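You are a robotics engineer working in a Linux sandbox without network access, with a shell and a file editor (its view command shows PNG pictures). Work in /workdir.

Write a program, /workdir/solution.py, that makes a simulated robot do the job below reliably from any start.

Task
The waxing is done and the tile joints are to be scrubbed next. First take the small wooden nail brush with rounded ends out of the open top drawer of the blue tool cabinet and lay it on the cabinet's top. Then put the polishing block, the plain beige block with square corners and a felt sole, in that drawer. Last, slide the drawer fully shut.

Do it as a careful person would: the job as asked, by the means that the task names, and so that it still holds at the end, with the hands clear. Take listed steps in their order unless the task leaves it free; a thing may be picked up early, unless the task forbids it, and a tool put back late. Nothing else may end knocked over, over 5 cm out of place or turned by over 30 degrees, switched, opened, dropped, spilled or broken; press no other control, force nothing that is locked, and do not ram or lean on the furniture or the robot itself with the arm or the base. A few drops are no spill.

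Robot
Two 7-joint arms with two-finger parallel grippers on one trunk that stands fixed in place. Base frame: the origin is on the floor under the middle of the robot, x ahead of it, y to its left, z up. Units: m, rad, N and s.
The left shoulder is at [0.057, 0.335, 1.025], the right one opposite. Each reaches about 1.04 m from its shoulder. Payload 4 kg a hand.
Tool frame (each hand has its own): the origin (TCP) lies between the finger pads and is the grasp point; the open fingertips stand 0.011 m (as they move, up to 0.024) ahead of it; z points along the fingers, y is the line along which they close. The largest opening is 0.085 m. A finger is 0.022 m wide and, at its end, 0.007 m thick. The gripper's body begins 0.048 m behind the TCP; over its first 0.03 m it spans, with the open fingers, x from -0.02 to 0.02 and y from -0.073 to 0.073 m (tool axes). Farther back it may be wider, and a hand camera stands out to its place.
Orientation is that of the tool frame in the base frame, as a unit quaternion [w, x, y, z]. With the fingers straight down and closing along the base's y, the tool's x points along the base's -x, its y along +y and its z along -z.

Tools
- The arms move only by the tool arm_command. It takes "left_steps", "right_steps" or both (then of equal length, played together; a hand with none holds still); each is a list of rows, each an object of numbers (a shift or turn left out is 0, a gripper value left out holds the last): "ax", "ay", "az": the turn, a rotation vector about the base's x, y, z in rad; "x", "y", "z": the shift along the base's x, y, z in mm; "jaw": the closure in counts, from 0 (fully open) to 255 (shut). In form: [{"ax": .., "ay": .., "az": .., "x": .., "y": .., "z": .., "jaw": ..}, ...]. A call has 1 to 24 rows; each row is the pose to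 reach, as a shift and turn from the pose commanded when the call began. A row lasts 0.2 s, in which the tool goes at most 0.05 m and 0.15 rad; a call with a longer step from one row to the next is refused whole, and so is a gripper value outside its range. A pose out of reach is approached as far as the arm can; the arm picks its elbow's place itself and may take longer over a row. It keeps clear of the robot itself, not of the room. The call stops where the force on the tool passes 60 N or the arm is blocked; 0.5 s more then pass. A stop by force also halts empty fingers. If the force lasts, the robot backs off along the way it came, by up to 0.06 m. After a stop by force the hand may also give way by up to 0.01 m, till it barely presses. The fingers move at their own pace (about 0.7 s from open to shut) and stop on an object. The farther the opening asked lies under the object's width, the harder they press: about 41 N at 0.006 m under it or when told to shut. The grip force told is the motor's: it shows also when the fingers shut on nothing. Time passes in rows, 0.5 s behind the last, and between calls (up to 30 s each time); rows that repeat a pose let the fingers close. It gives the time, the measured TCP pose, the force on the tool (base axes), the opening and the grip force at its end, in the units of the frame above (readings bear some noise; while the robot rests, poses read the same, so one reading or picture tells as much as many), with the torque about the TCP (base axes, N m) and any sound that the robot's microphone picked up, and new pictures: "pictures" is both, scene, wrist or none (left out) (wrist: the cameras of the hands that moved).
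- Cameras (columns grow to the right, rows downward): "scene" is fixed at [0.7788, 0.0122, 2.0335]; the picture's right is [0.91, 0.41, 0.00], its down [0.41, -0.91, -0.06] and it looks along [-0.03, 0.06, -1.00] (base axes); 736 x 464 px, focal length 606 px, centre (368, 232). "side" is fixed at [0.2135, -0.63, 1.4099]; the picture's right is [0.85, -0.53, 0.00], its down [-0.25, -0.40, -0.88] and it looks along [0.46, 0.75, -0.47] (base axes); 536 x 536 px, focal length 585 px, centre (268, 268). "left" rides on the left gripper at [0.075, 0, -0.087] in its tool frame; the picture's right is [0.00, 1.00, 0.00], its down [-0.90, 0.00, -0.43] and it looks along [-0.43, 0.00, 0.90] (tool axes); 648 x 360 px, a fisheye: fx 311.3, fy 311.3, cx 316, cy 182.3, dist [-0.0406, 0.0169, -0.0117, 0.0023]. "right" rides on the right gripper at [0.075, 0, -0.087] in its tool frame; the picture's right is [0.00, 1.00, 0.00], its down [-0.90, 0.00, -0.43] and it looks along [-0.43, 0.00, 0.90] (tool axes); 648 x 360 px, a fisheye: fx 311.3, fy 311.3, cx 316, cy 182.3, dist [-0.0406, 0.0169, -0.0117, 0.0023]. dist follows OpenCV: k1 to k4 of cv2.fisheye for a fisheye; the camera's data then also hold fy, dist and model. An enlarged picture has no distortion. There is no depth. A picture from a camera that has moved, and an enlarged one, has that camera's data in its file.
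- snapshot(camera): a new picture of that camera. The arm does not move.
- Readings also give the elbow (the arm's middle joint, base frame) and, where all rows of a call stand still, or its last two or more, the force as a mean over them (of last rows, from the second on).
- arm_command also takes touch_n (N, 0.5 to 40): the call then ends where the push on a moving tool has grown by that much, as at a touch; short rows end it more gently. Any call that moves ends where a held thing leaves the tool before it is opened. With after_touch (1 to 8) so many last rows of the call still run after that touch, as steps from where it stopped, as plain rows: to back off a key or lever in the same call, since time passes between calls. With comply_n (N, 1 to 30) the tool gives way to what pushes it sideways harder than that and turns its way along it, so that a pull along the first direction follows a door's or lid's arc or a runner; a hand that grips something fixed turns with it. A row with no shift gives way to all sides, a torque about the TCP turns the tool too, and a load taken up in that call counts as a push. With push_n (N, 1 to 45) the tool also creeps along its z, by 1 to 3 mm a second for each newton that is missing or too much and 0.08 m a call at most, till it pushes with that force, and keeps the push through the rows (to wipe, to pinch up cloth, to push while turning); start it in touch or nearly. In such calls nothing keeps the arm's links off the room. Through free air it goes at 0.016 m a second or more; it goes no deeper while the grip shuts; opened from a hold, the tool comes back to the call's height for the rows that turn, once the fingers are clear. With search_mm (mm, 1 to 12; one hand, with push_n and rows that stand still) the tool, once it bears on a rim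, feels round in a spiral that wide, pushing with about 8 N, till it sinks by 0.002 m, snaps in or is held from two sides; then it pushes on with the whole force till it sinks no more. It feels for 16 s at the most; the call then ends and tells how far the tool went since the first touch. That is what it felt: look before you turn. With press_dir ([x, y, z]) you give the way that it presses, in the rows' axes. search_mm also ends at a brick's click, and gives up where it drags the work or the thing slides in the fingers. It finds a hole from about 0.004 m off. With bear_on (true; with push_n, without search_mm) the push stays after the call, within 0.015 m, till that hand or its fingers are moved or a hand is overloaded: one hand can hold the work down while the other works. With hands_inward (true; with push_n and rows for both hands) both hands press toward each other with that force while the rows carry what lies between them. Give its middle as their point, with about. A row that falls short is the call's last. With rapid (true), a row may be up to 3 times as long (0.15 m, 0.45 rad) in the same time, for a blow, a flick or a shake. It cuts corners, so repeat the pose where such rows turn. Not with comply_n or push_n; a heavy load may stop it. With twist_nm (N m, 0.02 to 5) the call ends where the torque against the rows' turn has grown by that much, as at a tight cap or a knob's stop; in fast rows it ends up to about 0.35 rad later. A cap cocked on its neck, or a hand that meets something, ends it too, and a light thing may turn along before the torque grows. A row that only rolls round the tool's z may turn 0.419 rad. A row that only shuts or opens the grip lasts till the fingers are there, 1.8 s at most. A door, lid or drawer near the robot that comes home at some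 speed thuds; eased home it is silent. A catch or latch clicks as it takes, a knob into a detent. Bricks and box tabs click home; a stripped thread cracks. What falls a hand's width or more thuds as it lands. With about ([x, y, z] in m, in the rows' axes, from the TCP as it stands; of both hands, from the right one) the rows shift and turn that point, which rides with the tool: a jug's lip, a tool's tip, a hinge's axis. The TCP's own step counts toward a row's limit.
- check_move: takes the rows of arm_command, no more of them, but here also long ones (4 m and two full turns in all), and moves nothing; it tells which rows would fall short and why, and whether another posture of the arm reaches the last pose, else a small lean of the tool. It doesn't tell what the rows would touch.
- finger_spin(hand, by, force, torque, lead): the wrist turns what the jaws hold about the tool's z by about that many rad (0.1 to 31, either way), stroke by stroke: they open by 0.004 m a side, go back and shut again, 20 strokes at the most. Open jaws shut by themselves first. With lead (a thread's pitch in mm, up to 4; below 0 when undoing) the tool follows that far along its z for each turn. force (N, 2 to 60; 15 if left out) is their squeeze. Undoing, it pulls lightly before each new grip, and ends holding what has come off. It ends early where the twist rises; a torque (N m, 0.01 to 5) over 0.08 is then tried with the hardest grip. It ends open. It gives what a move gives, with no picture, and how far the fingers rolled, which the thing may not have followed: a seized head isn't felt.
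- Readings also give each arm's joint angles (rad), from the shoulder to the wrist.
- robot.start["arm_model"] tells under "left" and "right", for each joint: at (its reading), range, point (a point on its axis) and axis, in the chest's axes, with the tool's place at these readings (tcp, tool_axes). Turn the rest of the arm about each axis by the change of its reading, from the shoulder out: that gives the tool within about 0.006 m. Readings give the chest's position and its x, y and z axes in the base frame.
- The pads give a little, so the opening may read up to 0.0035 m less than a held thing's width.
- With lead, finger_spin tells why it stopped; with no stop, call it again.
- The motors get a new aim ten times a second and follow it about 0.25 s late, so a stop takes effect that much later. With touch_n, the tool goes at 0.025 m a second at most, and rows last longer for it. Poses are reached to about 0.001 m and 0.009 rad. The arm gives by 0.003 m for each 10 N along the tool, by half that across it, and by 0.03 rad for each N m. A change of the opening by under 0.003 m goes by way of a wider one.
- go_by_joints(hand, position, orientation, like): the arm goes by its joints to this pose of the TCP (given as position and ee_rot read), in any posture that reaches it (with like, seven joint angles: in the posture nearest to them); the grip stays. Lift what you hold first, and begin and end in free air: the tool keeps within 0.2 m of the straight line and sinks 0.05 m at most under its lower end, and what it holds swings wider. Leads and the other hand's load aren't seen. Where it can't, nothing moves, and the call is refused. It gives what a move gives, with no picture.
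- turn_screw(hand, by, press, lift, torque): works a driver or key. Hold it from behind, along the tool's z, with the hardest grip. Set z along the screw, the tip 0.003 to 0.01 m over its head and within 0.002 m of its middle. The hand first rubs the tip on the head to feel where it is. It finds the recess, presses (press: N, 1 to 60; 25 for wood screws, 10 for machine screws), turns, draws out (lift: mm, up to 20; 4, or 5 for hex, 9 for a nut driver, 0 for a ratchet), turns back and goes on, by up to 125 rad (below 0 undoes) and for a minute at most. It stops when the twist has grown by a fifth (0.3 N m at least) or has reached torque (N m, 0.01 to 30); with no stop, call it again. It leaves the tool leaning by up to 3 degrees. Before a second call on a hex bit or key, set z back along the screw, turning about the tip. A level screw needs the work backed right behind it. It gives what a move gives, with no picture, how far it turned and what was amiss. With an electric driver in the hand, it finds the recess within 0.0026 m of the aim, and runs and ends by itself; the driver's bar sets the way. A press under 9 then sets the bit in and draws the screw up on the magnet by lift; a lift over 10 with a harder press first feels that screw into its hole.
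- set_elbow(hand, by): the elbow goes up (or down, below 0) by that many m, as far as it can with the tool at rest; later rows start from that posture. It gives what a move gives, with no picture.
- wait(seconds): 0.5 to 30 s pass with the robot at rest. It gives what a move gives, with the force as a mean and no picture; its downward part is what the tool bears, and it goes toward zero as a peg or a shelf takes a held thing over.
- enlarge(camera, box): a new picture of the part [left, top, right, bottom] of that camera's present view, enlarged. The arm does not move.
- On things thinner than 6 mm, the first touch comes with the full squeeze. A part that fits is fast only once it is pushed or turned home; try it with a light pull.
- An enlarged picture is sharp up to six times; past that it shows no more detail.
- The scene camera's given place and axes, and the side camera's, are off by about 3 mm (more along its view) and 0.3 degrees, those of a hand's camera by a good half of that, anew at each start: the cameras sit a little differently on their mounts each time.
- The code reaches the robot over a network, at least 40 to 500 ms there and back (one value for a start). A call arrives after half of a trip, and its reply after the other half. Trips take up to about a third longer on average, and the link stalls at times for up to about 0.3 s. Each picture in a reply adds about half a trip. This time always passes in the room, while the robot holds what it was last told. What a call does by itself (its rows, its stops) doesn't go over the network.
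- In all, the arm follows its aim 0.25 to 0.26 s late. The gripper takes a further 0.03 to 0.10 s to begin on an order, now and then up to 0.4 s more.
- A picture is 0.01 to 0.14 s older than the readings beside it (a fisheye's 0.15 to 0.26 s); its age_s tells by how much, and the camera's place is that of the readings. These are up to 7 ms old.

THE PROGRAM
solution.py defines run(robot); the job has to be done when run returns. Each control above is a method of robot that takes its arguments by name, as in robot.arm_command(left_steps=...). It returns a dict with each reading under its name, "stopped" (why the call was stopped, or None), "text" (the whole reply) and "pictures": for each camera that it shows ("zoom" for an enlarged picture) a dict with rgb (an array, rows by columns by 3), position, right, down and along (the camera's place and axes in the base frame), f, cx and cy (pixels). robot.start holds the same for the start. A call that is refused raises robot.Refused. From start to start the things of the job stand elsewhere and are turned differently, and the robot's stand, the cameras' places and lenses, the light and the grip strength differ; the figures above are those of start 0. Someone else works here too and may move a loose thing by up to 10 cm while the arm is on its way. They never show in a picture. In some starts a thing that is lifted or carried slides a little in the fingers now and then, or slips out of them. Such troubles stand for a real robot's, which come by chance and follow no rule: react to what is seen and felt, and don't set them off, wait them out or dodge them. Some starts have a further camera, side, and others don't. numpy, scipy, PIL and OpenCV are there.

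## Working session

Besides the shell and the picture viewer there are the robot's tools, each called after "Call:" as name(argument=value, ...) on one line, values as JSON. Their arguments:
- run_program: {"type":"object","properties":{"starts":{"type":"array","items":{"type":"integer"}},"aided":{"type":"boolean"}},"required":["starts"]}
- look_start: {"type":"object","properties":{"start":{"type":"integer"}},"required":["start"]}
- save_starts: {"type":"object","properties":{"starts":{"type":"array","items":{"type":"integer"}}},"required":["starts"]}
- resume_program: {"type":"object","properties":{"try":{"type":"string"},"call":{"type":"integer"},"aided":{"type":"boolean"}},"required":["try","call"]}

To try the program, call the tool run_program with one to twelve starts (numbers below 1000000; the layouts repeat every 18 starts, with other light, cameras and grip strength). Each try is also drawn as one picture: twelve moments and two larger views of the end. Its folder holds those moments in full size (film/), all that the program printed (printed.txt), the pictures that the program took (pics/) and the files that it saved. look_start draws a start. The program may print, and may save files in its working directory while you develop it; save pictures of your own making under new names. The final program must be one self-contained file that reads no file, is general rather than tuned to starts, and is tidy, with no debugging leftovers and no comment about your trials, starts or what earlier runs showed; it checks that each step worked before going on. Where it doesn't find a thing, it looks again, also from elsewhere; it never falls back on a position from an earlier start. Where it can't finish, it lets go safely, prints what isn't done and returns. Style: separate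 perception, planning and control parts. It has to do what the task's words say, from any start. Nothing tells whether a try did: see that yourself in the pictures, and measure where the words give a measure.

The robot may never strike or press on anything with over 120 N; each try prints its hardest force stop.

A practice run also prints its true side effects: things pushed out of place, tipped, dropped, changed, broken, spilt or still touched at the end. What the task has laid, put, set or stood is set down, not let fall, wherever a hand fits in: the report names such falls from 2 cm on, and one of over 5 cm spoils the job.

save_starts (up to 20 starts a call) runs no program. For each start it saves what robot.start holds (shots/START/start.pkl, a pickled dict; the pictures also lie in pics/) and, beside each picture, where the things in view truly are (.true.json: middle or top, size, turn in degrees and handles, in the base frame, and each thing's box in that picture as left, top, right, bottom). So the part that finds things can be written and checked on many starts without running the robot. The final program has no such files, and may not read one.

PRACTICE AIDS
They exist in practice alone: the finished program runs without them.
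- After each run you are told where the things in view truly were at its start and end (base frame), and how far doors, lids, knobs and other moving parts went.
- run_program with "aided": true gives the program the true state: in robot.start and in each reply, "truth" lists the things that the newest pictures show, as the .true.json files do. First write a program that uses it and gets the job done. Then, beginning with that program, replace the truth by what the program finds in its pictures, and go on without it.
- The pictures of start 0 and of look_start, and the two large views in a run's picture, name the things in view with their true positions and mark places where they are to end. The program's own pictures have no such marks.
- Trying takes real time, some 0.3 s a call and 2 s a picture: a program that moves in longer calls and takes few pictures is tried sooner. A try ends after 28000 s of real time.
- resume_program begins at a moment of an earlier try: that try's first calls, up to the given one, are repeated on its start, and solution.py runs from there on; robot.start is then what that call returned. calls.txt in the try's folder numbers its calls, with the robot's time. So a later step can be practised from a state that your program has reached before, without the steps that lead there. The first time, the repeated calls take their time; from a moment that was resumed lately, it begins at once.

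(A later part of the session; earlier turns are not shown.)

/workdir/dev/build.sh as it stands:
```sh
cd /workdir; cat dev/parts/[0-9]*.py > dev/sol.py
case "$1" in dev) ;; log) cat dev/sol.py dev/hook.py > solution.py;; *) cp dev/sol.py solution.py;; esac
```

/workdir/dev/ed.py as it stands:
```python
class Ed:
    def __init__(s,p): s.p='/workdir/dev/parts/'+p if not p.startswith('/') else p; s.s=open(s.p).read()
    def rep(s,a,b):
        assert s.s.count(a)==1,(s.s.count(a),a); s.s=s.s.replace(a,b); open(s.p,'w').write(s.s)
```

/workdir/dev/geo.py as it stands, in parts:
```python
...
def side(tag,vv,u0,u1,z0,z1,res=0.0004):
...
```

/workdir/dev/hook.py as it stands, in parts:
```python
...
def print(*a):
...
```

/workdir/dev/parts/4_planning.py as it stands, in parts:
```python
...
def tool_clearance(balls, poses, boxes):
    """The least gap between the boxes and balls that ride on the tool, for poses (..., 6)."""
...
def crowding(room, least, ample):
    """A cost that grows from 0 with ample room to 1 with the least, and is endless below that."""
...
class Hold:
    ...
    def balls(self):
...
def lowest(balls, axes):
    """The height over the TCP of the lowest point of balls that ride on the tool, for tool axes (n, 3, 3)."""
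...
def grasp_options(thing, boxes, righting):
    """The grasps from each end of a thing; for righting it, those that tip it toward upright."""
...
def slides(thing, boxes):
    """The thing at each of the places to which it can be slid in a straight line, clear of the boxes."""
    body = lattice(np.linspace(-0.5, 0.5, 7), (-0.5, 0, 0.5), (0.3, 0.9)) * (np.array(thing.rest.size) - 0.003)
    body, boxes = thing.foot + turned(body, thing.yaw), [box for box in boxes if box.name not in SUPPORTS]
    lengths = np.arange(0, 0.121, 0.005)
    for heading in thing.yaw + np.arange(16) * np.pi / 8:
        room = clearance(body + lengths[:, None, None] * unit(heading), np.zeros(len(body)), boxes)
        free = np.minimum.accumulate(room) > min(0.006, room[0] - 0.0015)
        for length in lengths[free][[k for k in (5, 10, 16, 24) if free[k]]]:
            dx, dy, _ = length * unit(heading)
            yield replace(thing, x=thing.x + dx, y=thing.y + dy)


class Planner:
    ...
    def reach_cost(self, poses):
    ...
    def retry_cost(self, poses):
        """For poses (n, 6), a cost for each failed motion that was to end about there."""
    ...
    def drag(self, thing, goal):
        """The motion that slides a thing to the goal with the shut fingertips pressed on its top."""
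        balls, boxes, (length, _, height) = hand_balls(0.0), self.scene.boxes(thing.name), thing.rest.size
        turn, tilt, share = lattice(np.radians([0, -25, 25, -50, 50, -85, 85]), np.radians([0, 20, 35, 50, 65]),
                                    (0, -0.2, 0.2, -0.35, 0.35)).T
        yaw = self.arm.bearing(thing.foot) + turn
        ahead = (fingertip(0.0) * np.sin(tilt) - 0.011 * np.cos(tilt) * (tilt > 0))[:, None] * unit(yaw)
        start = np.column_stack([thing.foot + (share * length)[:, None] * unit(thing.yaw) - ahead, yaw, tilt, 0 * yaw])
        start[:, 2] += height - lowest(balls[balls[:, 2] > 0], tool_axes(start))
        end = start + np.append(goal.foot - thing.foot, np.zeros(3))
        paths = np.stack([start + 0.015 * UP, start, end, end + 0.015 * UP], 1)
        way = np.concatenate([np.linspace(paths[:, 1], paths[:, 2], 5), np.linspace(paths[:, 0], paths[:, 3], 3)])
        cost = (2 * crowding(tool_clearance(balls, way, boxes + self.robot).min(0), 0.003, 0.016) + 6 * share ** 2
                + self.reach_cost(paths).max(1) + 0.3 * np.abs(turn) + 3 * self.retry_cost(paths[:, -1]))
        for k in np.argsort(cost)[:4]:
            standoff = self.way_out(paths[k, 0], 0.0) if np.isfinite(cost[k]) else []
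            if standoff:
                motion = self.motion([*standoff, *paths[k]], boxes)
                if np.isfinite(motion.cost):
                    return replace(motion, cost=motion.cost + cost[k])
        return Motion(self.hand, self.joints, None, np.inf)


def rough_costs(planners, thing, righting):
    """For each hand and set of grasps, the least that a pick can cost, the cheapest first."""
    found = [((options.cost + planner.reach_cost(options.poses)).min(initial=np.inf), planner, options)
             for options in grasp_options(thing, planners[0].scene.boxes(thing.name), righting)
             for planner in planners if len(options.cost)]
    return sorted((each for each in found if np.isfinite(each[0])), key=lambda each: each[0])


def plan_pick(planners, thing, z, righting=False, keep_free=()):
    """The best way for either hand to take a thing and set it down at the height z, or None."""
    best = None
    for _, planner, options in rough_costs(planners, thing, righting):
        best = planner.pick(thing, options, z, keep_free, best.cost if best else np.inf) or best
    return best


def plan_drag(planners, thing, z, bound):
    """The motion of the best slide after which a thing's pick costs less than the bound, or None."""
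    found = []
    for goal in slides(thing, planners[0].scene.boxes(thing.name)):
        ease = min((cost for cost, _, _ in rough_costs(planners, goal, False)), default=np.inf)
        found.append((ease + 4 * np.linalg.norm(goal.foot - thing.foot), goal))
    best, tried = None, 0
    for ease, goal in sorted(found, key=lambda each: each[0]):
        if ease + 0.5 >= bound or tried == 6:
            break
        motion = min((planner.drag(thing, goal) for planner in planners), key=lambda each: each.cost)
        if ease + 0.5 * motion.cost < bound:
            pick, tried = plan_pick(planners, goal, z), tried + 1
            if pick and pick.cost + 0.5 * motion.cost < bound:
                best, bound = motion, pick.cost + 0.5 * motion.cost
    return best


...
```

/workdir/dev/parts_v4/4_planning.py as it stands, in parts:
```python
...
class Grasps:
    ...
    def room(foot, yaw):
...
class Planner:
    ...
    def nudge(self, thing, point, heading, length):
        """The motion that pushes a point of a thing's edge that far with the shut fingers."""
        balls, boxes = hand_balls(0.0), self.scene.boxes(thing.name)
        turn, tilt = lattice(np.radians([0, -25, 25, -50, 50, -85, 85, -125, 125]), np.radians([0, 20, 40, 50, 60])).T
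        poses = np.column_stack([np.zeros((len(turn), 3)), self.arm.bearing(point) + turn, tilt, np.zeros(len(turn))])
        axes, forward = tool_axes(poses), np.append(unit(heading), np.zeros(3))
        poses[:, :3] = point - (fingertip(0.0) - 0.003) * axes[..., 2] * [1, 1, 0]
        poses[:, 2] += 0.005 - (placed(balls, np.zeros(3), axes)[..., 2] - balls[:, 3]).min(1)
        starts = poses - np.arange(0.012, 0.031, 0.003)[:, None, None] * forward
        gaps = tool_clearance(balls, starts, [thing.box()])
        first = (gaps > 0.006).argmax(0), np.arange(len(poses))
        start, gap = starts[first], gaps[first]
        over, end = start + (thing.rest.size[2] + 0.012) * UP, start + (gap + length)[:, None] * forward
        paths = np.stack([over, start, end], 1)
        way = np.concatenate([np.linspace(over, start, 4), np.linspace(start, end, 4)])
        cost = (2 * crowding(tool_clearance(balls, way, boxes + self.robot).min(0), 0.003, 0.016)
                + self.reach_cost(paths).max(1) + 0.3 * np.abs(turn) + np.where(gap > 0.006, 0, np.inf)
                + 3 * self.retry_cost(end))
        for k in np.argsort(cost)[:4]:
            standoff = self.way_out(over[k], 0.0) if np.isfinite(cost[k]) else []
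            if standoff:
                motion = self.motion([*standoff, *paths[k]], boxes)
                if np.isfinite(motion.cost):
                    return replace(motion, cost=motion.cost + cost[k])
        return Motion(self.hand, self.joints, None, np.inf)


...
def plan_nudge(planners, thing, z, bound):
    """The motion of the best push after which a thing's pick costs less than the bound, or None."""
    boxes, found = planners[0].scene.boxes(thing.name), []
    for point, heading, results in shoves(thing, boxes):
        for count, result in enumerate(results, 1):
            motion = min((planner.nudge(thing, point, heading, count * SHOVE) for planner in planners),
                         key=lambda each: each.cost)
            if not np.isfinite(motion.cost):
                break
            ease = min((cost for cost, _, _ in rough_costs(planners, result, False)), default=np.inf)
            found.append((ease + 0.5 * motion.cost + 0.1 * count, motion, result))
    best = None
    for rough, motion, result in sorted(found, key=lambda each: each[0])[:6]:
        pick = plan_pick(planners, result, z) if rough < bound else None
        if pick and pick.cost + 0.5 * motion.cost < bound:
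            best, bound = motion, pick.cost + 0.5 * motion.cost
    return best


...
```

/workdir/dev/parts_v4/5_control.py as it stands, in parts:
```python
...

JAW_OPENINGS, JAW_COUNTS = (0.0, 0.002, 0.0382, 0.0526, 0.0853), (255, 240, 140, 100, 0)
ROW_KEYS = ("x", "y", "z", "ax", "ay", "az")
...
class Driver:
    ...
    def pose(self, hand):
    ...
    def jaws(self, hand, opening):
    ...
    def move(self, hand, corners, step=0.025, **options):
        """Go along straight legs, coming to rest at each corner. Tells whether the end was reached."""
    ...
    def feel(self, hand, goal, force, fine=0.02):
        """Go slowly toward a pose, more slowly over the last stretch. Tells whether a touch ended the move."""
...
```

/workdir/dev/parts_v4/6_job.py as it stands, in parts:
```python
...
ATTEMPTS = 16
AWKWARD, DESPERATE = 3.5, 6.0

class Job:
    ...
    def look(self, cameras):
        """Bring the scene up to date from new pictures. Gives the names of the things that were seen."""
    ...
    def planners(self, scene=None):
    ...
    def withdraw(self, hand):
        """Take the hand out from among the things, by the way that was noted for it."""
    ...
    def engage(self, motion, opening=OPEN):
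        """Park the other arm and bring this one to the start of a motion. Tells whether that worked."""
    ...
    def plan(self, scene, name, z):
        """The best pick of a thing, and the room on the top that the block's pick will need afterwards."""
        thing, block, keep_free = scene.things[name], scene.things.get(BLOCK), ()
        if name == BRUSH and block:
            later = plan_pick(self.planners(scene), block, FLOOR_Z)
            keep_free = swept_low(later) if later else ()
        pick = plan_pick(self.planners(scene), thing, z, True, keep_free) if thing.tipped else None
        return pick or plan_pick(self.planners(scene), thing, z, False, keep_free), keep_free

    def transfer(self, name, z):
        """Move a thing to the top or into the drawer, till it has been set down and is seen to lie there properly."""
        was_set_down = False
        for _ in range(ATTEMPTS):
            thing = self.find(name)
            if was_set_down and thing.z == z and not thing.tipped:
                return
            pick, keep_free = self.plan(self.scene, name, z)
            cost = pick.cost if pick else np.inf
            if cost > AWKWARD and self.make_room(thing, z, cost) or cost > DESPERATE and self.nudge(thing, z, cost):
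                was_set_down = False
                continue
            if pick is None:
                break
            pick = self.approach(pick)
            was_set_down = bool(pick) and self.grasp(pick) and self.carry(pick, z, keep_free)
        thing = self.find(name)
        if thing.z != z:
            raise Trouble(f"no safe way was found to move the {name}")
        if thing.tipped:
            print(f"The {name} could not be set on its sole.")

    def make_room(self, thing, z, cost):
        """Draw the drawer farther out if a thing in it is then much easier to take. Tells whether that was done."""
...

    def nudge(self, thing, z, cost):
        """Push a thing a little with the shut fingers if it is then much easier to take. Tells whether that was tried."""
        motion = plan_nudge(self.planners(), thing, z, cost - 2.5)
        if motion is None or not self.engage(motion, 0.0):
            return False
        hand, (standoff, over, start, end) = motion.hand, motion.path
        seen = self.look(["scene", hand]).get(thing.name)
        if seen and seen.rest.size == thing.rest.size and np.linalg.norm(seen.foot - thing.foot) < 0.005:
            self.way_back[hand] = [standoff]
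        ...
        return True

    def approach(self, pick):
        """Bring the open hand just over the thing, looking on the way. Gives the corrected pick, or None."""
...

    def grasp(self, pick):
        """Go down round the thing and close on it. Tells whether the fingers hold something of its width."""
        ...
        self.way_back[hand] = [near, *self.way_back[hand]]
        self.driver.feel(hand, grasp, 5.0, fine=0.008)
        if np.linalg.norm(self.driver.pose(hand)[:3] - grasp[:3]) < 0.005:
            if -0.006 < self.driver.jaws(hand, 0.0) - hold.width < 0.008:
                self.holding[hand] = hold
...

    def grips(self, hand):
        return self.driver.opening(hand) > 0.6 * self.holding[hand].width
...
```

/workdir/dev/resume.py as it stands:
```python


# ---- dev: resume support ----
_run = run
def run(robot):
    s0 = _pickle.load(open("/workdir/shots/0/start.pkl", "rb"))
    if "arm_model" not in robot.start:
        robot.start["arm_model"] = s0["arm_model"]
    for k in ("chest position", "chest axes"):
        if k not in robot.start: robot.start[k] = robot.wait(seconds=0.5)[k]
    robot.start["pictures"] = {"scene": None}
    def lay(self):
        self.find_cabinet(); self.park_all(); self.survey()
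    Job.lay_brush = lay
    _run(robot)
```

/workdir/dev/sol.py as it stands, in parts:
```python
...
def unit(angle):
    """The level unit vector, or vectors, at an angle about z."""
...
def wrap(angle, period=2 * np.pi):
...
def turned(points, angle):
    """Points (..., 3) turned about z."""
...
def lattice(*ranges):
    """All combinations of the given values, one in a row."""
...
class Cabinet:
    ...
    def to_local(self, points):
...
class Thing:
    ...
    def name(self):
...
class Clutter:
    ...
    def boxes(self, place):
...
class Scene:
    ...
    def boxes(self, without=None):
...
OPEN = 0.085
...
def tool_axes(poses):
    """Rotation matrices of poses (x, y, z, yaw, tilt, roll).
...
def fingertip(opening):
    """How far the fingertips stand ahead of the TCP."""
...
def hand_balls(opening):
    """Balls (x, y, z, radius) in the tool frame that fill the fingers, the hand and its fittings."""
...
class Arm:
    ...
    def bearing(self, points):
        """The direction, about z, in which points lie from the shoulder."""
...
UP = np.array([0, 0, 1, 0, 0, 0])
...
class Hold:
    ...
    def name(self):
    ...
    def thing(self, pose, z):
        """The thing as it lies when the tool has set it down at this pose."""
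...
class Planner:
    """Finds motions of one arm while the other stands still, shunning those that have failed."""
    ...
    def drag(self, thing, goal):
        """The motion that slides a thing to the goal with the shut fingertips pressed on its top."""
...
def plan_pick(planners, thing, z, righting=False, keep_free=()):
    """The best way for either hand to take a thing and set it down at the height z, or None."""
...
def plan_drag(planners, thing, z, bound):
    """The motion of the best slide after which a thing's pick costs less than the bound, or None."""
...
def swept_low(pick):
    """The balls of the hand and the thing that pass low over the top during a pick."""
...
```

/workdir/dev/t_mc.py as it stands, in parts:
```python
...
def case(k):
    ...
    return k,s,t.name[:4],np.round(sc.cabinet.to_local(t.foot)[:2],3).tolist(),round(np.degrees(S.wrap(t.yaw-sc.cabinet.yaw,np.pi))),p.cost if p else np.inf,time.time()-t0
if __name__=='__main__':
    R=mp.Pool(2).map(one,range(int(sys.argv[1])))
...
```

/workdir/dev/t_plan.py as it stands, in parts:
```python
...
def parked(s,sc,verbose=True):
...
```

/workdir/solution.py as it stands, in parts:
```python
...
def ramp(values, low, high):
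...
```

```bash
cd /workdir; export OMP_NUM_THREADS=1; python - <<'E'
import sys; sys.path.insert(0,'dev')
from ed import Ed
e=Ed('5_control.py')
e.rep("0.0526, 0.0853)","0.0526, OPEN)")
e=Ed('6_job.py')
e.rep("AWKWARD, DESPERATE = 3.5, 6.0","AWKWARD = 3.5")
e.rep('''            if cost > AWKWARD and self.make_room(thing, z, cost) or cost > DESPERATE and self.nudge(thing, z, cost):''',
'''            if cost > AWKWARD and (self.make_room(thing, z, cost) or self.drag(thing, z, cost)):''')
e.rep("keep_free = swept_low(later) if later else ()","keep_free = swept_low(later) if later else [(*block.foot, 0.12)]")
a=e.s.index('    def nudge(self'); b=e.s.index('    def approach(')
e.rep(e.s[a:b],'''    def drag(self, thing, z, cost):
        """Slide a thing under the fingertips if it is then much easier to take. Tells whether that was tried."""
        motion = plan_drag(self.planners(), thing, z, cost - 1.2)
        if motion is None or not self.engage(motion, 0.0):
            return False
        hand, driver, (standoff, over, start, end, clear) = motion.hand, self.driver, motion.path
        seen = self.look(["scene", hand]).get(thing.name)
        if seen and seen.rest.size == thing.rest.size and np.linalg.norm(seen.foot - thing.foot) < 0.006:
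            self.way_back[hand] = [standoff]
            if driver.move(hand, [over], touch_n=5.0):
                self.way_back[hand] = [over, standoff]
                if driver.feel(hand, start - 0.006 * UP, 3.0) and abs(driver.pose(hand)[2] - start[2]) < 0.005:
                    driver.move(hand, [end], 0.005, push_n=5.0, press_dir=[0, 0, -1])
                    self.way_back[hand].insert(0, driver.pose(hand) + (clear - end))
            self.withdraw(hand)
        self.failed.append(motion)
        driver.jaws(hand, OPEN)
        return True

''')
e.rep('''        self.driver.feel(hand, grasp, 5.0, fine=0.008)
        if np.linalg.norm(self.driver.pose(hand)[:3] - grasp[:3]) < 0.005:
            if -0.006''','''        if self.straddle(hand, near, grasp, hold.opening - hold.width < 0.01):
            if -0.006''')
e.rep('''    def grips(self''','''    def straddle(self, hand, near, grasp, tight):
        """Lower the open fingers round a thing; where it is a tight fit and one meets it, try a little to each side."""
        across = np.append(tool_axes(grasp)[:, 1], np.zeros(3))
        for aside in (0.0, 0.003, -0.003) if tight else (0.0,):
            self.driver.move(hand, [near + aside * across], 0.012)
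            self.driver.feel(hand, grasp + aside * across, 5.0, fine=0.008)
            if np.linalg.norm((self.driver.pose(hand) - grasp - aside * across)[:3]) < 0.005:
                return True
        return False

    def grips(self''')
h=Ed('/workdir/dev/hook.py'); h.rep('"nudge"','"drag"')
E
sed -i 's/nudge/drag/' dev/brief.sh; sh dev/build.sh dev; cat > dev/t_drag.py <<'E'
from t_mc import *
def one(k):
    s,sc,t=case(k); A,J=parked(s,sc,False); t0=time.time(); z=S.FLOOR_Z if t.name==S.BLOCK else S.MAT_Z
    PL=[S.Planner(h,A,J,sc) for h in S.HANDS]
    p=S.plan_pick(PL,t,z); c=p.cost if p else np.inf; t1=time.time(); d=''; c2=c
    if c>3.5 and t.name==S.BLOCK or c>6:
        m=S.plan_drag(PL,t,z,c-1.2); t2=time.time()
        if m:
            dd=m.path[-1,:3]-m.path[1,:3]; p2=S.plan_pick(PL,replace(t,x=t.x+dd[0],y=t.y+dd[1]),z); c2=p2.cost
        d='NODRAG' if m is None else f'{m.hand} mc{m.cost:.1f} yaw{np.degrees(m.path[-1,3]):.0f} t{np.degrees(m.path[-1,4]):.0f} by{S.turned(dd,-sc.cabinet.yaw)[:2]*1000} -> c{c2:.1f}'
        d=f'{k} {s} {t.name[:4]} uv{sc.cabinet.to_local(t.foot)[:2]} {np.degrees(S.wrap(t.yaw-sc.cabinet.yaw,np.pi)):.0f} c{c:.1f} {d} {t1-t0:.0f}s {t2-t1:.0f}s'
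    return t.name,c,c2,d,bool(p and p.hold.width>.07)
if __name__=='__main__':
    ks=[k for k in range(int(sys.argv[2])) if (k//18)%2==int(sys.argv[1])]
    R=[]
    for r in mp.Pool(2).imap(one,ks):
        R.append(r)
        if r[3]: print(r[3],flush=True)
    c=np.array([r[1:3] for r in R]); print(len(c),'none',np.isinf(c).sum(0),'>5',(c>5).sum(0),'>3.5',(c>3.5).sum(0),'lengthwise',sum(r[4] for r in R))
E
cd dev; timeout 570 python t_drag.py 0 216
```

```text
1 1 poli uv[ 0.06 -0.08] 64 c4.6 left mc0.1 yaw-16 t65 by[-119.78    7.33] -> c1.3 2s 41s
5 5 poli uv[-0.06 -0.13] 52 c5.3 right mc0.0 yaw21 t50 by[49.63  6.09] -> c2.8 1s 35s
11 11 poli uv[-0.1  -0.18] 3 c3.7 left mc0.0 yaw-26 t50 by[-49.93  -2.62] -> c0.5 4s 39s
12 12 poli uv[-0.02 -0.15] -84 c5.5 left mc0.1 yaw-21 t65 by[-119.34  -12.54] -> c1.8 2s 68s
15 15 poli uv[ 0.02 -0.19] 5 cinf left mc0.0 yaw20 t50 by[-4.36 49.81] -> c0.8 1s 27s
39 3 poli uv[-0.1  -0.22] 4 cinf left mc2.1 yaw-52 t65 by[-60.38  52.48] -> c0.5 1s 48s
41 5 poli uv[-0.02 -0.17] 52 c4.9 left mc0.4 yaw-26 t50 by[13.36 48.18] -> c2.7 1s 33s
42 6 poli uv[-0.09 -0.27] 4 cinf NODRAG 1s 28s
48 12 poli uv[-0.12 -0.23] -84 c3.8 left mc0.3 yaw-28 t65 by[-38.17  70.31] -> c1.3 4s 96s
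50 14 poli uv[ 0.11 -0.12] 3 c3.6 right mc1.0 yaw18 t65 by[-119.84   -6.28] -> c1.1 2s 101s
52 16 poli uv[ 0.07 -0.16] -70 cinf right mc1.8 yaw19 t65 by[-119.89    5.23] -> c1.7 1s 36s
72 0 poli uv[ 0.02 -0.13] 75 c4.5 right mc0.2 yaw-6 t65 by[-118.97  -15.66] -> c2.3 1s 53s
77 5 poli uv[-0.06 -0.17] 52 c3.6 left mc0.4 yaw-26 t50 by[-104.44  -59.09] -> c1.9 2s 65s
78 6 poli uv[-0.03 -0.17] 4 c3.9 left mc0.1 yaw-25 t65 by[-75.87  25.38] -> c0.6 2s 70s
82 10 poli uv[-0.12 -0.22] 64 c3.9 left mc0.4 yaw-70 t65 by[-16.28  47.28] -> c0.7 10s 91s
84 12 poli uv[ 0.01 -0.17] -84 cinf left mc0.1 yaw-21 t65 by[-119.34  -12.54] -> c2.1 2s 60s
```

```bash
cd /workdir; export OMP_NUM_THREADS=1; pkill -f t_drag; python - <<'E'
import sys; sys.path.insert(0,'dev')
from ed import Ed
e=Ed('4_planning.py')
e.rep('''        balls, boxes, (length, _, height) = hand_balls(0.0), self.scene.boxes(thing.name), thing.rest.size
        turn, tilt, share = lattice(np.radians([0, -25, 25, -50, 50, -85, 85]), np.radians([0, 20, 35, 50, 65]),
                                    (0, -0.2, 0.2, -0.35, 0.35)).T
        yaw = self.arm.bearing(thing.foot) + turn
        ahead = (fingertip(0.0) * np.sin(tilt) - 0.011 * np.cos(tilt) * (tilt > 0))[:, None] * unit(yaw)
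        start = np.column_stack([thing.foot + (share * length)[:, None] * unit(thing.yaw) - ahead, yaw, tilt, 0 * yaw])
        start[:, 2] += height - lowest(balls[balls[:, 2] > 0], tool_axes(start))
''','''        balls, boxes = hand_balls(0.0), self.scene.boxes(thing.name)
        turn, tilt, along, across = lattice(np.radians([0, -25, 25, -50, 50, -85, 85]), np.radians([0, 20, 35, 50, 65]),
                                            (0, -0.2, 0.2, -0.37, 0.37), (0, -0.32, 0.32)).T
        spots = thing.foot + turned(np.column_stack([along, across, np.ones(len(turn))]) * thing.rest.size, thing.yaw)
        yaw, ahead = self.arm.bearing(spots) + turn, fingertip(0.0) * np.sin(tilt) - 0.011 * np.cos(tilt) * (tilt > 0)
        start = np.column_stack([spots - ahead[:, None] * unit(yaw), yaw, tilt, np.zeros(len(turn))])
        start[:, 2] -= lowest(balls[balls[:, 2] > 0], tool_axes(start))
''')
e.rep('''        cost = (2 * crowding(tool_clearance(balls, way, boxes + self.robot).min(0), 0.003, 0.016) + 6 * share ** 2
                + self.reach_cost(paths).max(1) + 0.3 * np.abs(turn) + 3 * self.retry_cost(paths[:, -1]))
''','''        cost = (6 * (along ** 2 + across ** 2) + 0.3 * np.abs(turn) + self.reach_cost(paths).max(1)
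                + 3 * self.retry_cost(paths[:, -1]))
        near = np.isfinite(cost)
        cost[near] += 2 * crowding(tool_clearance(balls, way[:, near], boxes + self.robot).min(0), 0.003, 0.016)
''')
e.rep('''    found = []
    for goal in slides(thing, planners[0].scene.boxes(thing.name)):
        ease = min((cost for cost, _, _ in rough_costs(planners, goal, False)), default=np.inf)
        found.append((ease + 4 * np.linalg.norm(goal.foot - thing.foot), goal))
''','''    boxes, found = planners[0].scene.boxes(thing.name), []
    grasps = np.unique(np.vstack([np.column_stack([each.poses, each.cost])[each.cost < 2.5]
                                  for each in grasp_options(thing, [], False)]), axis=0)
    for goal in slides(thing, boxes):
        poses = grasps[:, :6] + np.append(goal.foot - thing.foot, np.zeros(3))
        cost = grasps[:, 6] + np.min([planner.reach_cost(poses) for planner in planners], 0)
        easiest = np.argsort(cost)[:400]
        ease = cost[easiest] + 2 * crowding(tool_clearance(hand_balls(OPEN), poses[easiest], boxes), 0.003, 0.016)
        found.append((ease.min() + 4 * np.linalg.norm(goal.foot - thing.foot), goal))
''')
e.rep('''def rough_costs(planners, thing, righting):
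    """For each hand and set of grasps, the least that a pick can cost, the cheapest first."""
    found = [((options.cost + planner.reach_cost(options.poses)).min(initial=np.inf), planner, options)
             for options in grasp_options(thing, planners[0].scene.boxes(thing.name), righting)
             for planner in planners if len(options.cost)]
    return sorted((each for each in found if np.isfinite(each[0])), key=lambda each: each[0])


''','')
e.rep('''    best = None
    for _, planner, options in rough_costs(planners, thing, righting):
''','''    found = [((options.cost + planner.reach_cost(options.poses)).min(), planner, options)
             for options in grasp_options(thing, planners[0].scene.boxes(thing.name), righting)
             for planner in planners if len(options.cost)]
    best = None
    for _, planner, options in sorted(found, key=lambda each: each[0]):
''')
E
sh dev/build.sh dev; cd dev; timeout 575 python t_drag.py 0 216
```

```text
1 1 poli uv[ 0.06 -0.08] 64 c4.6 left mc0.1 yaw-16 t65 by[-119.78    7.33] -> c1.3 1s 3s
5 5 poli uv[-0.06 -0.13] 52 c5.3 right mc0.0 yaw21 t50 by[49.63  6.09] -> c2.8 1s 4s
11 11 poli uv[-0.1  -0.18] 3 c3.7 left mc0.0 yaw-26 t50 by[-49.93  -2.62] -> c0.5 3s 3s
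12 12 poli uv[-0.02 -0.15] -84 c5.5 left mc0.1 yaw-21 t65 by[-119.34  -12.54] -> c1.8 2s 6s
15 15 poli uv[ 0.02 -0.19] 5 cinf left mc0.0 yaw20 t50 by[-36.94  70.96] -> c0.6 1s 3s
39 3 poli uv[-0.1  -0.22] 4 cinf left mc0.8 yaw-26 t65 by[-60.38  52.48] -> c0.5 1s 26s
41 5 poli uv[-0.02 -0.17] 52 c4.9 left mc0.4 yaw-26 t50 by[13.36 48.18] -> c2.7 1s 7s
42 6 poli uv[-0.09 -0.27] 4 cinf NODRAG 1s 2s
48 12 poli uv[-0.12 -0.23] -84 c3.8 left mc0.3 yaw-27 t65 by[-38.17  70.31] -> c1.3 3s 17s
50 14 poli uv[ 0.11 -0.12] 3 c3.6 right mc1.0 yaw18 t65 by[-119.84   -6.28] -> c1.1 2s 21s
52 16 poli uv[ 0.07 -0.16] -70 cinf left mc1.2 yaw-21 t65 by[-119.89    5.23] -> c1.7 1s 3s
72 0 poli uv[ 0.02 -0.13] 75 c4.5 right mc0.2 yaw-6 t65 by[-118.97  -15.66] -> c2.3 1s 8s
77 5 poli uv[-0.06 -0.17] 52 c3.6 left mc0.4 yaw-25 t50 by[-104.44  -59.09] -> c2.0 1s 16s
78 6 poli uv[-0.03 -0.17] 4 c3.9 left mc0.1 yaw-25 t65 by[-119.71   -8.37] -> c0.5 2s 3s
82 10 poli uv[-0.12 -0.22] 64 c3.9 left mc0.4 yaw-69 t65 by[-16.28  47.28] -> c0.7 7s 33s
84 12 poli uv[ 0.01 -0.17] -84 cinf left mc0.1 yaw-21 t65 by[-119.34  -12.54] -> c2.1 1s 4s
108 0 poli uv[-0.1  -0.22] 75 c8.4 left mc0.3 yaw-30 t65 by[-60.   103.92] -> c0.6 2s 7s
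109 1 poli uv[ 0.06 -0.14] 64 c3.6 left mc0.0 yaw-20 t65 by[-107.86   52.6 ] -> c1.4 1s 4s
113 5 poli uv[ 0.04 -0.06] 52 c8.1 left mc1.3 yaw-18 t50 by[-49.25 -63.04] -> c2.8 6s 10s
114 6 poli uv[-0.09 -0.25] 4 cinf NODRAG 4s 2s
115 7 poli uv[-0.07 -0.21] 51 c9.7 left mc0.1 yaw-28 t65 by[-93.26  75.52] -> c0.4 1s 8s
120 12 poli uv[ 0.01 -0.13] -84 c3.9 left mc0.1 yaw-19 t65 by[-115.06   34.08] -> c2.5 1s 8s
123 15 poli uv[ 0.04 -0.19] 5 cinf left mc0.0 yaw20 t50 by[-36.94  70.96] -> c0.6 1s 3s
124 16 poli uv[ 0.08 -0.14] -70 cinf right mc1.1 yaw21 t65 by[-119.89    5.23] -> c1.7 1s 3s
144 0 poli uv[ 0.01 -0.09] 75 c3.7 NODRAG 1s 8s
147 3 poli uv[-0.09 -0.24] 4 c6.5 NODRAG 2s 2s
149 5 poli uv[ 0.04 -0.16] 52 cinf right mc1.0 yaw17 t50 by[-24.62  43.52] -> c2.5 1s 4s
151 7 poli uv[-0.13 -0.25] 51 c4.4 NODRAG 4s 39s
155 11 poli uv[ 0.01 -0.19] 3 cinf left mc0.6 yaw-24 t50 by[-37.16  33.46] -> c2.0 1s 12s
156 12 poli uv[-0.02 -0.17] -84 c6.4 left mc0.1 yaw-22 t65 by[-119.34  -12.54] -> c1.7 1s 9s
158 14 poli uv[ 0.09 -0.15] 3 c5.5 left mc1.5 yaw-23 t65 by[-113.12   40.06] -> c1.0 1s 17s
180 0 poli uv[-0.07 -0.21] 75 c8.9 left mc0.3 yaw-54 t65 by[-95.2   73.05] -> c0.9 1s 7s
181 1 poli uv[-0.06 -0.18] 64 c3.9 left mc0.0 yaw-25 t50 by[-53.01  59.92] -> c0.8 1s 3s
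188 8 poli uv[-0.09 -0.19] 67 c5.3 left mc0.0 yaw-29 t50 by[-56.07  57.06] -> c0.6 1s 3s
190 10 poli uv[-0.12 -0.24] 64 c3.8 left mc1.2 yaw-95 t65 by[-26.05  75.64] -> c0.5 2s 24s
191 11 poli uv[-0.1  -0.14] 3 c8.1 left mc0.0 yaw-23 t50 by[-72.21 -34.44] -> c0.5 2s 3s
192 12 poli uv[-0.12 -0.24] -84 c4.4 left mc0.9 yaw-27 t65 by[-38.17  70.31] -> c1.3 3s 15s
194 14 poli uv[ 0.12 -0.1 ] 3 cinf left mc1.4 yaw-20 t65 by[-119.84   -6.28] -> c1.4 1s 16s
108 none [11  2] >5 [22  3] >3.5 [38  5] lengthwise 29
```

```bash
cd /workdir/dev; export OMP_NUM_THREADS=1; cat > t_x.py <<'E'
from t_mc import *
for k in (42,114,147,151):
    s,sc,t=case(k); A,J=parked(s,sc,False); PL=[S.Planner(h,A,J,sc) for h in S.HANDS]
    print(k,sc.cabinet,sc.cabinet.to_local(t.foot)*1000,sc.cabinet.to_local([*sc.clutter['hand brush'][:2],0])*1000)
    for g in S.slides(t,sc.boxes(t.name)):
        d=S.turned(g.foot-t.foot,-sc.cabinet.yaw)[:2]*1000
        m=min((p.drag(t,g) for p in PL),key=lambda m:m.cost)
        if np.isfinite(m.cost):
            p=S.plan_pick(PL,g,S.FLOOR_Z)
            print('  ',d.round(),m.hand,round(m.cost,1),np.degrees(m.path[-1,3:5]).round(),p and round(p.cost,1))
E
timeout 500 python t_x.py
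```

```text
42 Cabinet(x=np.float64(0.968), y=np.float64(0.1), yaw=np.float64(0.0), out=0.25) [ -85.35 -270.6   960.  ] [  -5.54 -252.4     0.  ]
114 Cabinet(x=np.float64(0.968), y=np.float64(0.1), yaw=np.float64(0.0), out=0.25) [ -85.61 -249.    960.  ] [  -5.54 -252.4     0.  ]
147 Cabinet(x=np.float64(0.968), y=np.float64(0.15), yaw=np.float64(0.0), out=0.25) [ -88.29 -241.93  960.  ] [  -8.12 -251.29    0.  ]
151 Cabinet(x=np.float64(0.968), y=np.float64(0.1), yaw=np.float64(0.0), out=0.25) [-126.26 -250.91  960.  ] [  -4.26 -253.7     0.  ]
   [16. 19.] left 1.7 [-30.  65.] 5.1
   [31. 39.] left 1.7 [-30.  65.] 5.3
   [50. 62.] left 1.7 [-30.  65.] 3.4
   [76. 93.] left 1.7 [-30.  65.] 3.8
   [ 7. 24.] left 1.7 [-30.  65.] 4.2
   [14. 48.] left 1.7 [-30.  65.] 3.9
   [23. 77.] left 1.7 [-30.  65.] 2.9
   [ 34. 115.] left 1.7 [-30.  65.] 1.8
   [-3. 25.] left 1.7 [-30.  65.] 4.4
   [-5. 50.] left 1.7 [-30.  65.] 2.6
   [-8. 80.] left 1.7 [-30.  65.] 2.4
   [-13. 119.] left 1.7 [-30.  65.] 0.6
   [-12.  22.] left 1.7 [-30.  65.] 3.3
   [-24.  44.] left 1.7 [-30.  65.] 2.5
   [-38.  70.] left 1.7 [-30.  65.] 2.2
   [-19.  16.] left 1.7 [-30.  65.] 4.1
   [-39.  31.] left 1.7 [-30.  65.] 2.7
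   [-24.   7.] left 1.7 [-30.  65.] 3.7
   [-25.  -3.] left 1.9 [-30.  65.] 3.6
   [-22. -12.] right 2.7 [11. 65.] 3.8
   [-44. -24.] right 2.7 [11. 65.] 2.1
   [-16. -19.] right 2.7 [11. 65.] 4.2
   [ -7. -24.] right 2.7 [11. 65.] 4.5
   [  3. -25.] right 2.8 [11. 65.] 5.5
   [ 12. -22.] right 2.8 [11. 65.] 6.6
   [ 19. -16.] right 2.7 [11. 65.] 10.8
   [24. -7.] left 3.2 [-55.  65.] 6.9
   [25.  3.] left 1.8 [-30.  65.] 7.2
   [50.  5.] left 1.8 [-30.  65.] None
   [22. 12.] left 1.7 [-30.  65.] 6.4
   [44. 24.] left 1.7 [-30.  65.] None
   [70. 38.] left 1.7 [-30.  65.] None
```

```bash
cd /workdir/dev; export OMP_NUM_THREADS=1; cat parts_v4/[0-9]*.py > sol.py; timeout 500 python t_nudge.py 42 114 147; cd ..; sh dev/build.sh dev
```

```text
42 6 poli xy[ 0.88 -0.17] 4 NONE 4s
114 6 poli xy[ 0.88 -0.15] 4 left mc4.0 yaw-53 t60 from[18.73 55.72 25.73] by[  0.   -24.62   0.  ] 9s
147 3 poli xy[ 0.88 -0.09] 4 left mc1.7 yaw-50 t60 from[27.32 55.51 25.73] by[-22.43 -36.58   0.  ] 26s
```

```bash
cd /workdir; export OMP_NUM_THREADS=1; python - <<'E'
import sys; sys.path.insert(0,'dev')
from ed import Ed
e=Ed('4_planning.py')
e.rep('''    """The thing at each of the places to which it can be slid in a straight line, clear of the boxes."""''',
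'''    """The thing at places to which it can be slid in a straight line, each with its gap to the boxes there."""''')
e.rep('''        for length in lengths[free][[k for k in (5, 10, 16, 24) if free[k]]]:
            dx, dy, _ = length * unit(heading)
            yield replace(thing, x=thing.x + dx, y=thing.y + dy)
''','''        for k in (k for k in (5, 10, 16, 24) if free[k]):
            dx, dy, _ = lengths[k] * unit(heading)
            yield replace(thing, x=thing.x + dx, y=thing.y + dy), room[k]
''')
e.rep("    for goal in slides(thing, boxes):","    for goal, room in slides(thing, boxes):")
e.rep("found.append((ease.min() + 4 * np.linalg.norm(goal.foot - thing.foot), goal))","found.append((ease.min() + ramp(room, 0.04, 0.01) + 4 * np.linalg.norm(goal.foot - thing.foot), goal))")
e.rep("        if ease + 0.5 >= bound or tried == 6:","        if ease >= bound or tried == 6:")
E
sh dev/build.sh dev; cd dev; timeout 575 python t_drag.py 1 216; cd ..; sh dev/build.sh log; cat dev/resume.py >> solution.py
```

```text
138 12 nail uv[-0.26  0.05] -80 c8.1 left mc0.0 yaw-11 t35 by[-78.1   17.32] -> c1.1 1s 28s
202 4 nail uv[-0.44  0.13] 87 cinf left mc1.0 yaw-13 t0 by[ 80.3  -89.18] -> c1.1 1s 33s
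205 7 nail uv[-0.32 -0.27] 8 cinf left mc0.2 yaw-40 t50 by[ 30.05 116.18] -> c0.6 1s 13s
108 none [2 0] >5 [4 1] >3.5 [5 2] lengthwise 0
```

Call:
resume_program(try="021_start214", call=122, aided=true)

```text
start 214: the program ran to its end; ended at 410 s after 108 calls; force stops 0; side effects: none; picture: runs/023_start214/film.png
truly, at the start (base frame, m): nail brush middle [0.65, 0.017, 0.869], turned -23.0 degrees; cabinet top top [0.918, 0.15, 0.96], turned -90.0 degrees; felt polishing block middle [0.915, -0.012, 0.976], turned 110.0 degrees; top cabinet drawer inside top [0.659, 0.15, 0.852], turned -90.0 degrees; top cabinet drawer middle [0.569, 0.15, 0.872], slid to 0.25 (shut 0.0, open 0.375)
truly, at the end (base frame, m): nail brush middle [0.866, 0.138, 0.978], turned -34.0 degrees; cabinet top top [0.918, 0.15, 0.96], turned -90.0 degrees; felt polishing block middle [0.873, 0.017, 0.868], turned 150.0 degrees; top cabinet drawer middle [0.819, 0.15, 0.872], slid to -0.0 (shut 0.0, open 0.375)
truly, parts that move: top cabinet drawer slides from 0 (shut) to 375 (open) mm: 250 at the start, -0 to 250 on the way, -0 at the end; degreaser bottle trigger turns from 0 (shut) to 20 (open) degrees: -0 at the start, -0 to -0 on the way, -0 at the end; second cabinet drawer slides from 0 (shut) to 375 (open) mm: 0 at the start, 0 to 0 on the way, 0 at the end; third cabinet drawer slides from 0 (shut) to 375 (open) mm: 0 at the start, 0 to 0 on the way, 0 at the end
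```

```bash
cd /workdir; cut -c1-150 runs/023_start214/log.txt | sed "s/'N1[^']*', //" | grep -v "travel True"; sh dev/build.sh log
```

```text
[221] look1 3.1s ['P0 [ 0.042 -0.13   0.96 ] yaw130.4 q0.97 ERR(-4.6,-0.8
[240] look2 3.9s ['P0 [ 0.041 -0.129  0.96 ] yaw131.4 q1.00 ERR(1.8,3.6,1.4
[240] survey Cabinet(x=np.float64(0.9184682585334631), y=np.float64(0.1528031962310894), yaw=np.float64(0.007367452659886438), out=np.float64(0.248726
[246] look3 0.3s ['P0 [ 0.041 -0.129  0.96 ] yaw131.7 q1.00 ERR(1.6,3.5,1.7
[246] PLAN 0.9s NONE
[246] make_room 0s -> False
    jaws left 0.000 -> 0.0003 F[0.3, -0.2, -0.5] grip 19.7
[270] look4 0.3s ['P0 [ 0.041 -0.129  0.96 ] yaw130.6 q1.00 ERR(1.4,3.0,0.6
    feel True miss [0.303 0.086 6.401] F[0.4, 0.0, 0.0] stopped in row 11 (left hand): touch open 0.0003 
    PLAY FAILED miss [-1.8  0.5 -5.3] None open 0.0003 F[0.9, 0.5, 0.3] q[ 0.742  0.838  0.291  1.26   1.302  0.468 -1.787] {}
    jaws left 0.085 -> 0.085 F[-0.5, 0.4, 0.5] grip 0.0
[288] drag 4s -> True
[290] look5 0.8s ['P0 [-0.072 -0.124  0.96 ] yaw136.6 q0.99 ERR(1.3,1.9,-0.
[290] PLAN 2.5s left c0.5 yaw-33 sk10 t38 r0 ah5 z27 o85 -> [ 0.618  0.003  0.879 -0.538]
[304] look6 0.3s ['P0 [-0.072 -0.125  0.96 ] yaw136.7 q1.00 ERR(1.6,1.6,-0.
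[309] look7 0.3s ['P0 [-0.072 -0.124  0.96 ] yaw136.6 q1.00 ERR(1.5,1.8,-0.
[310] approach 1s -> left c0.5 yaw-33 sk10 t38 r0 ah5 z27 o85 -> [ 0.618  0.003  0.879 -0.538]
    feel False miss [0.994 0.33  0.252] F[-0.4, -0.3, 1.2]  open 0.085 
    jaws left 0.000 -> 0.0502 F[0.4, -0.4, 2.4] grip 24.8
[316] grasp 0s -> True
[319] look8 0.3s ['N1 [-0.051 -0.013  0.96 ] yaw146.7 q0.98 ERR(1.8,1.2,0.7) z0.978 tilt90'] {}
    PLAY FAILED miss [108.726  20.589   0.952] stopped in row 7 (left hand): the held thing left the tool; the commanded pose is now the measured one 
    jaws left 0.085 -> 0.085 F[0.5, -0.7, -0.2] grip 0.1
[327] carry 0s -> False
[328] look9 0.8s ['P0 [-0.103 -0.113  0.96 ] yaw145.2 q0.97 ERR(2.0,0.5,-1.
[328] PLAN 2.8s left c0.4 yaw-35 sk0 t30 r0 ah4 z27 o75 -> [ 0.618  0.018  0.879 -0.519]
    jaws left 0.075 -> 0.0752 F[-0.5, -0.4, -1.0] grip 0.1
[336] look10 0.3s ['P0 [-0.103 -0.111  0.96 ] yaw147.1 q1.00 ERR(1.8,2.5,0.
[342] look11 0.3s ['P0 [-0.104 -0.111  0.96 ] yaw146.7 q1.00 ERR(1.1,2.3,-0
[343] approach 1s -> left c0.4 yaw-33 sk0 t30 r0 ah4 z27 o75 -> [ 0.618  0.018  0.879 -0.519]
    feel False miss [-0.461 -1.016 -1.222] F[-1.0, -0.5, 0.0]  open 0.0752 
    jaws left 0.000 -> 0.0501 F[0.5, -0.3, -0.4] grip 24.4
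[349] grasp 0s -> True
[352] look12 0.3s ['N1 [-0.051 -0.013  0.96 ] yaw146.7 q0.99 ERR(1.8,1.3,0.7) z0.978 tilt90'] {}
    feel True miss [ 0.23   1.204 16.478] F[0.9, -0.2, 0.2] stopped in row 10 (left hand): touch open 0.0501 
    jaws left 0.075 -> 0.0751 F[-0.5, 0.1, -0.1] grip 0.0
[366] set_down 0s -> True
[366] carry 0s -> True
[368] look13 0.3s ['P0 [-0.296 -0.134  0.852] yaw-29.3 q0.99 ERR(1.2,0.1,0.
    jaws left 0.000 -> 0.0 F[0.0, 0.8, -0.8] grip 20.5
    feel False miss [0.393 0.145 0.088] F[0.4, -0.4, -0.3]  open 0.0 
    feel True miss [-8.126  0.633 -0.512] F[-0.2, -0.6, -1.2] stopped in row 22 (left hand): touch open 0.0 click
    drawer (np.float64(0.0012861825040896353), np.float64(0.20402679443359376))
[400] shut_drawer 0s -> None
```

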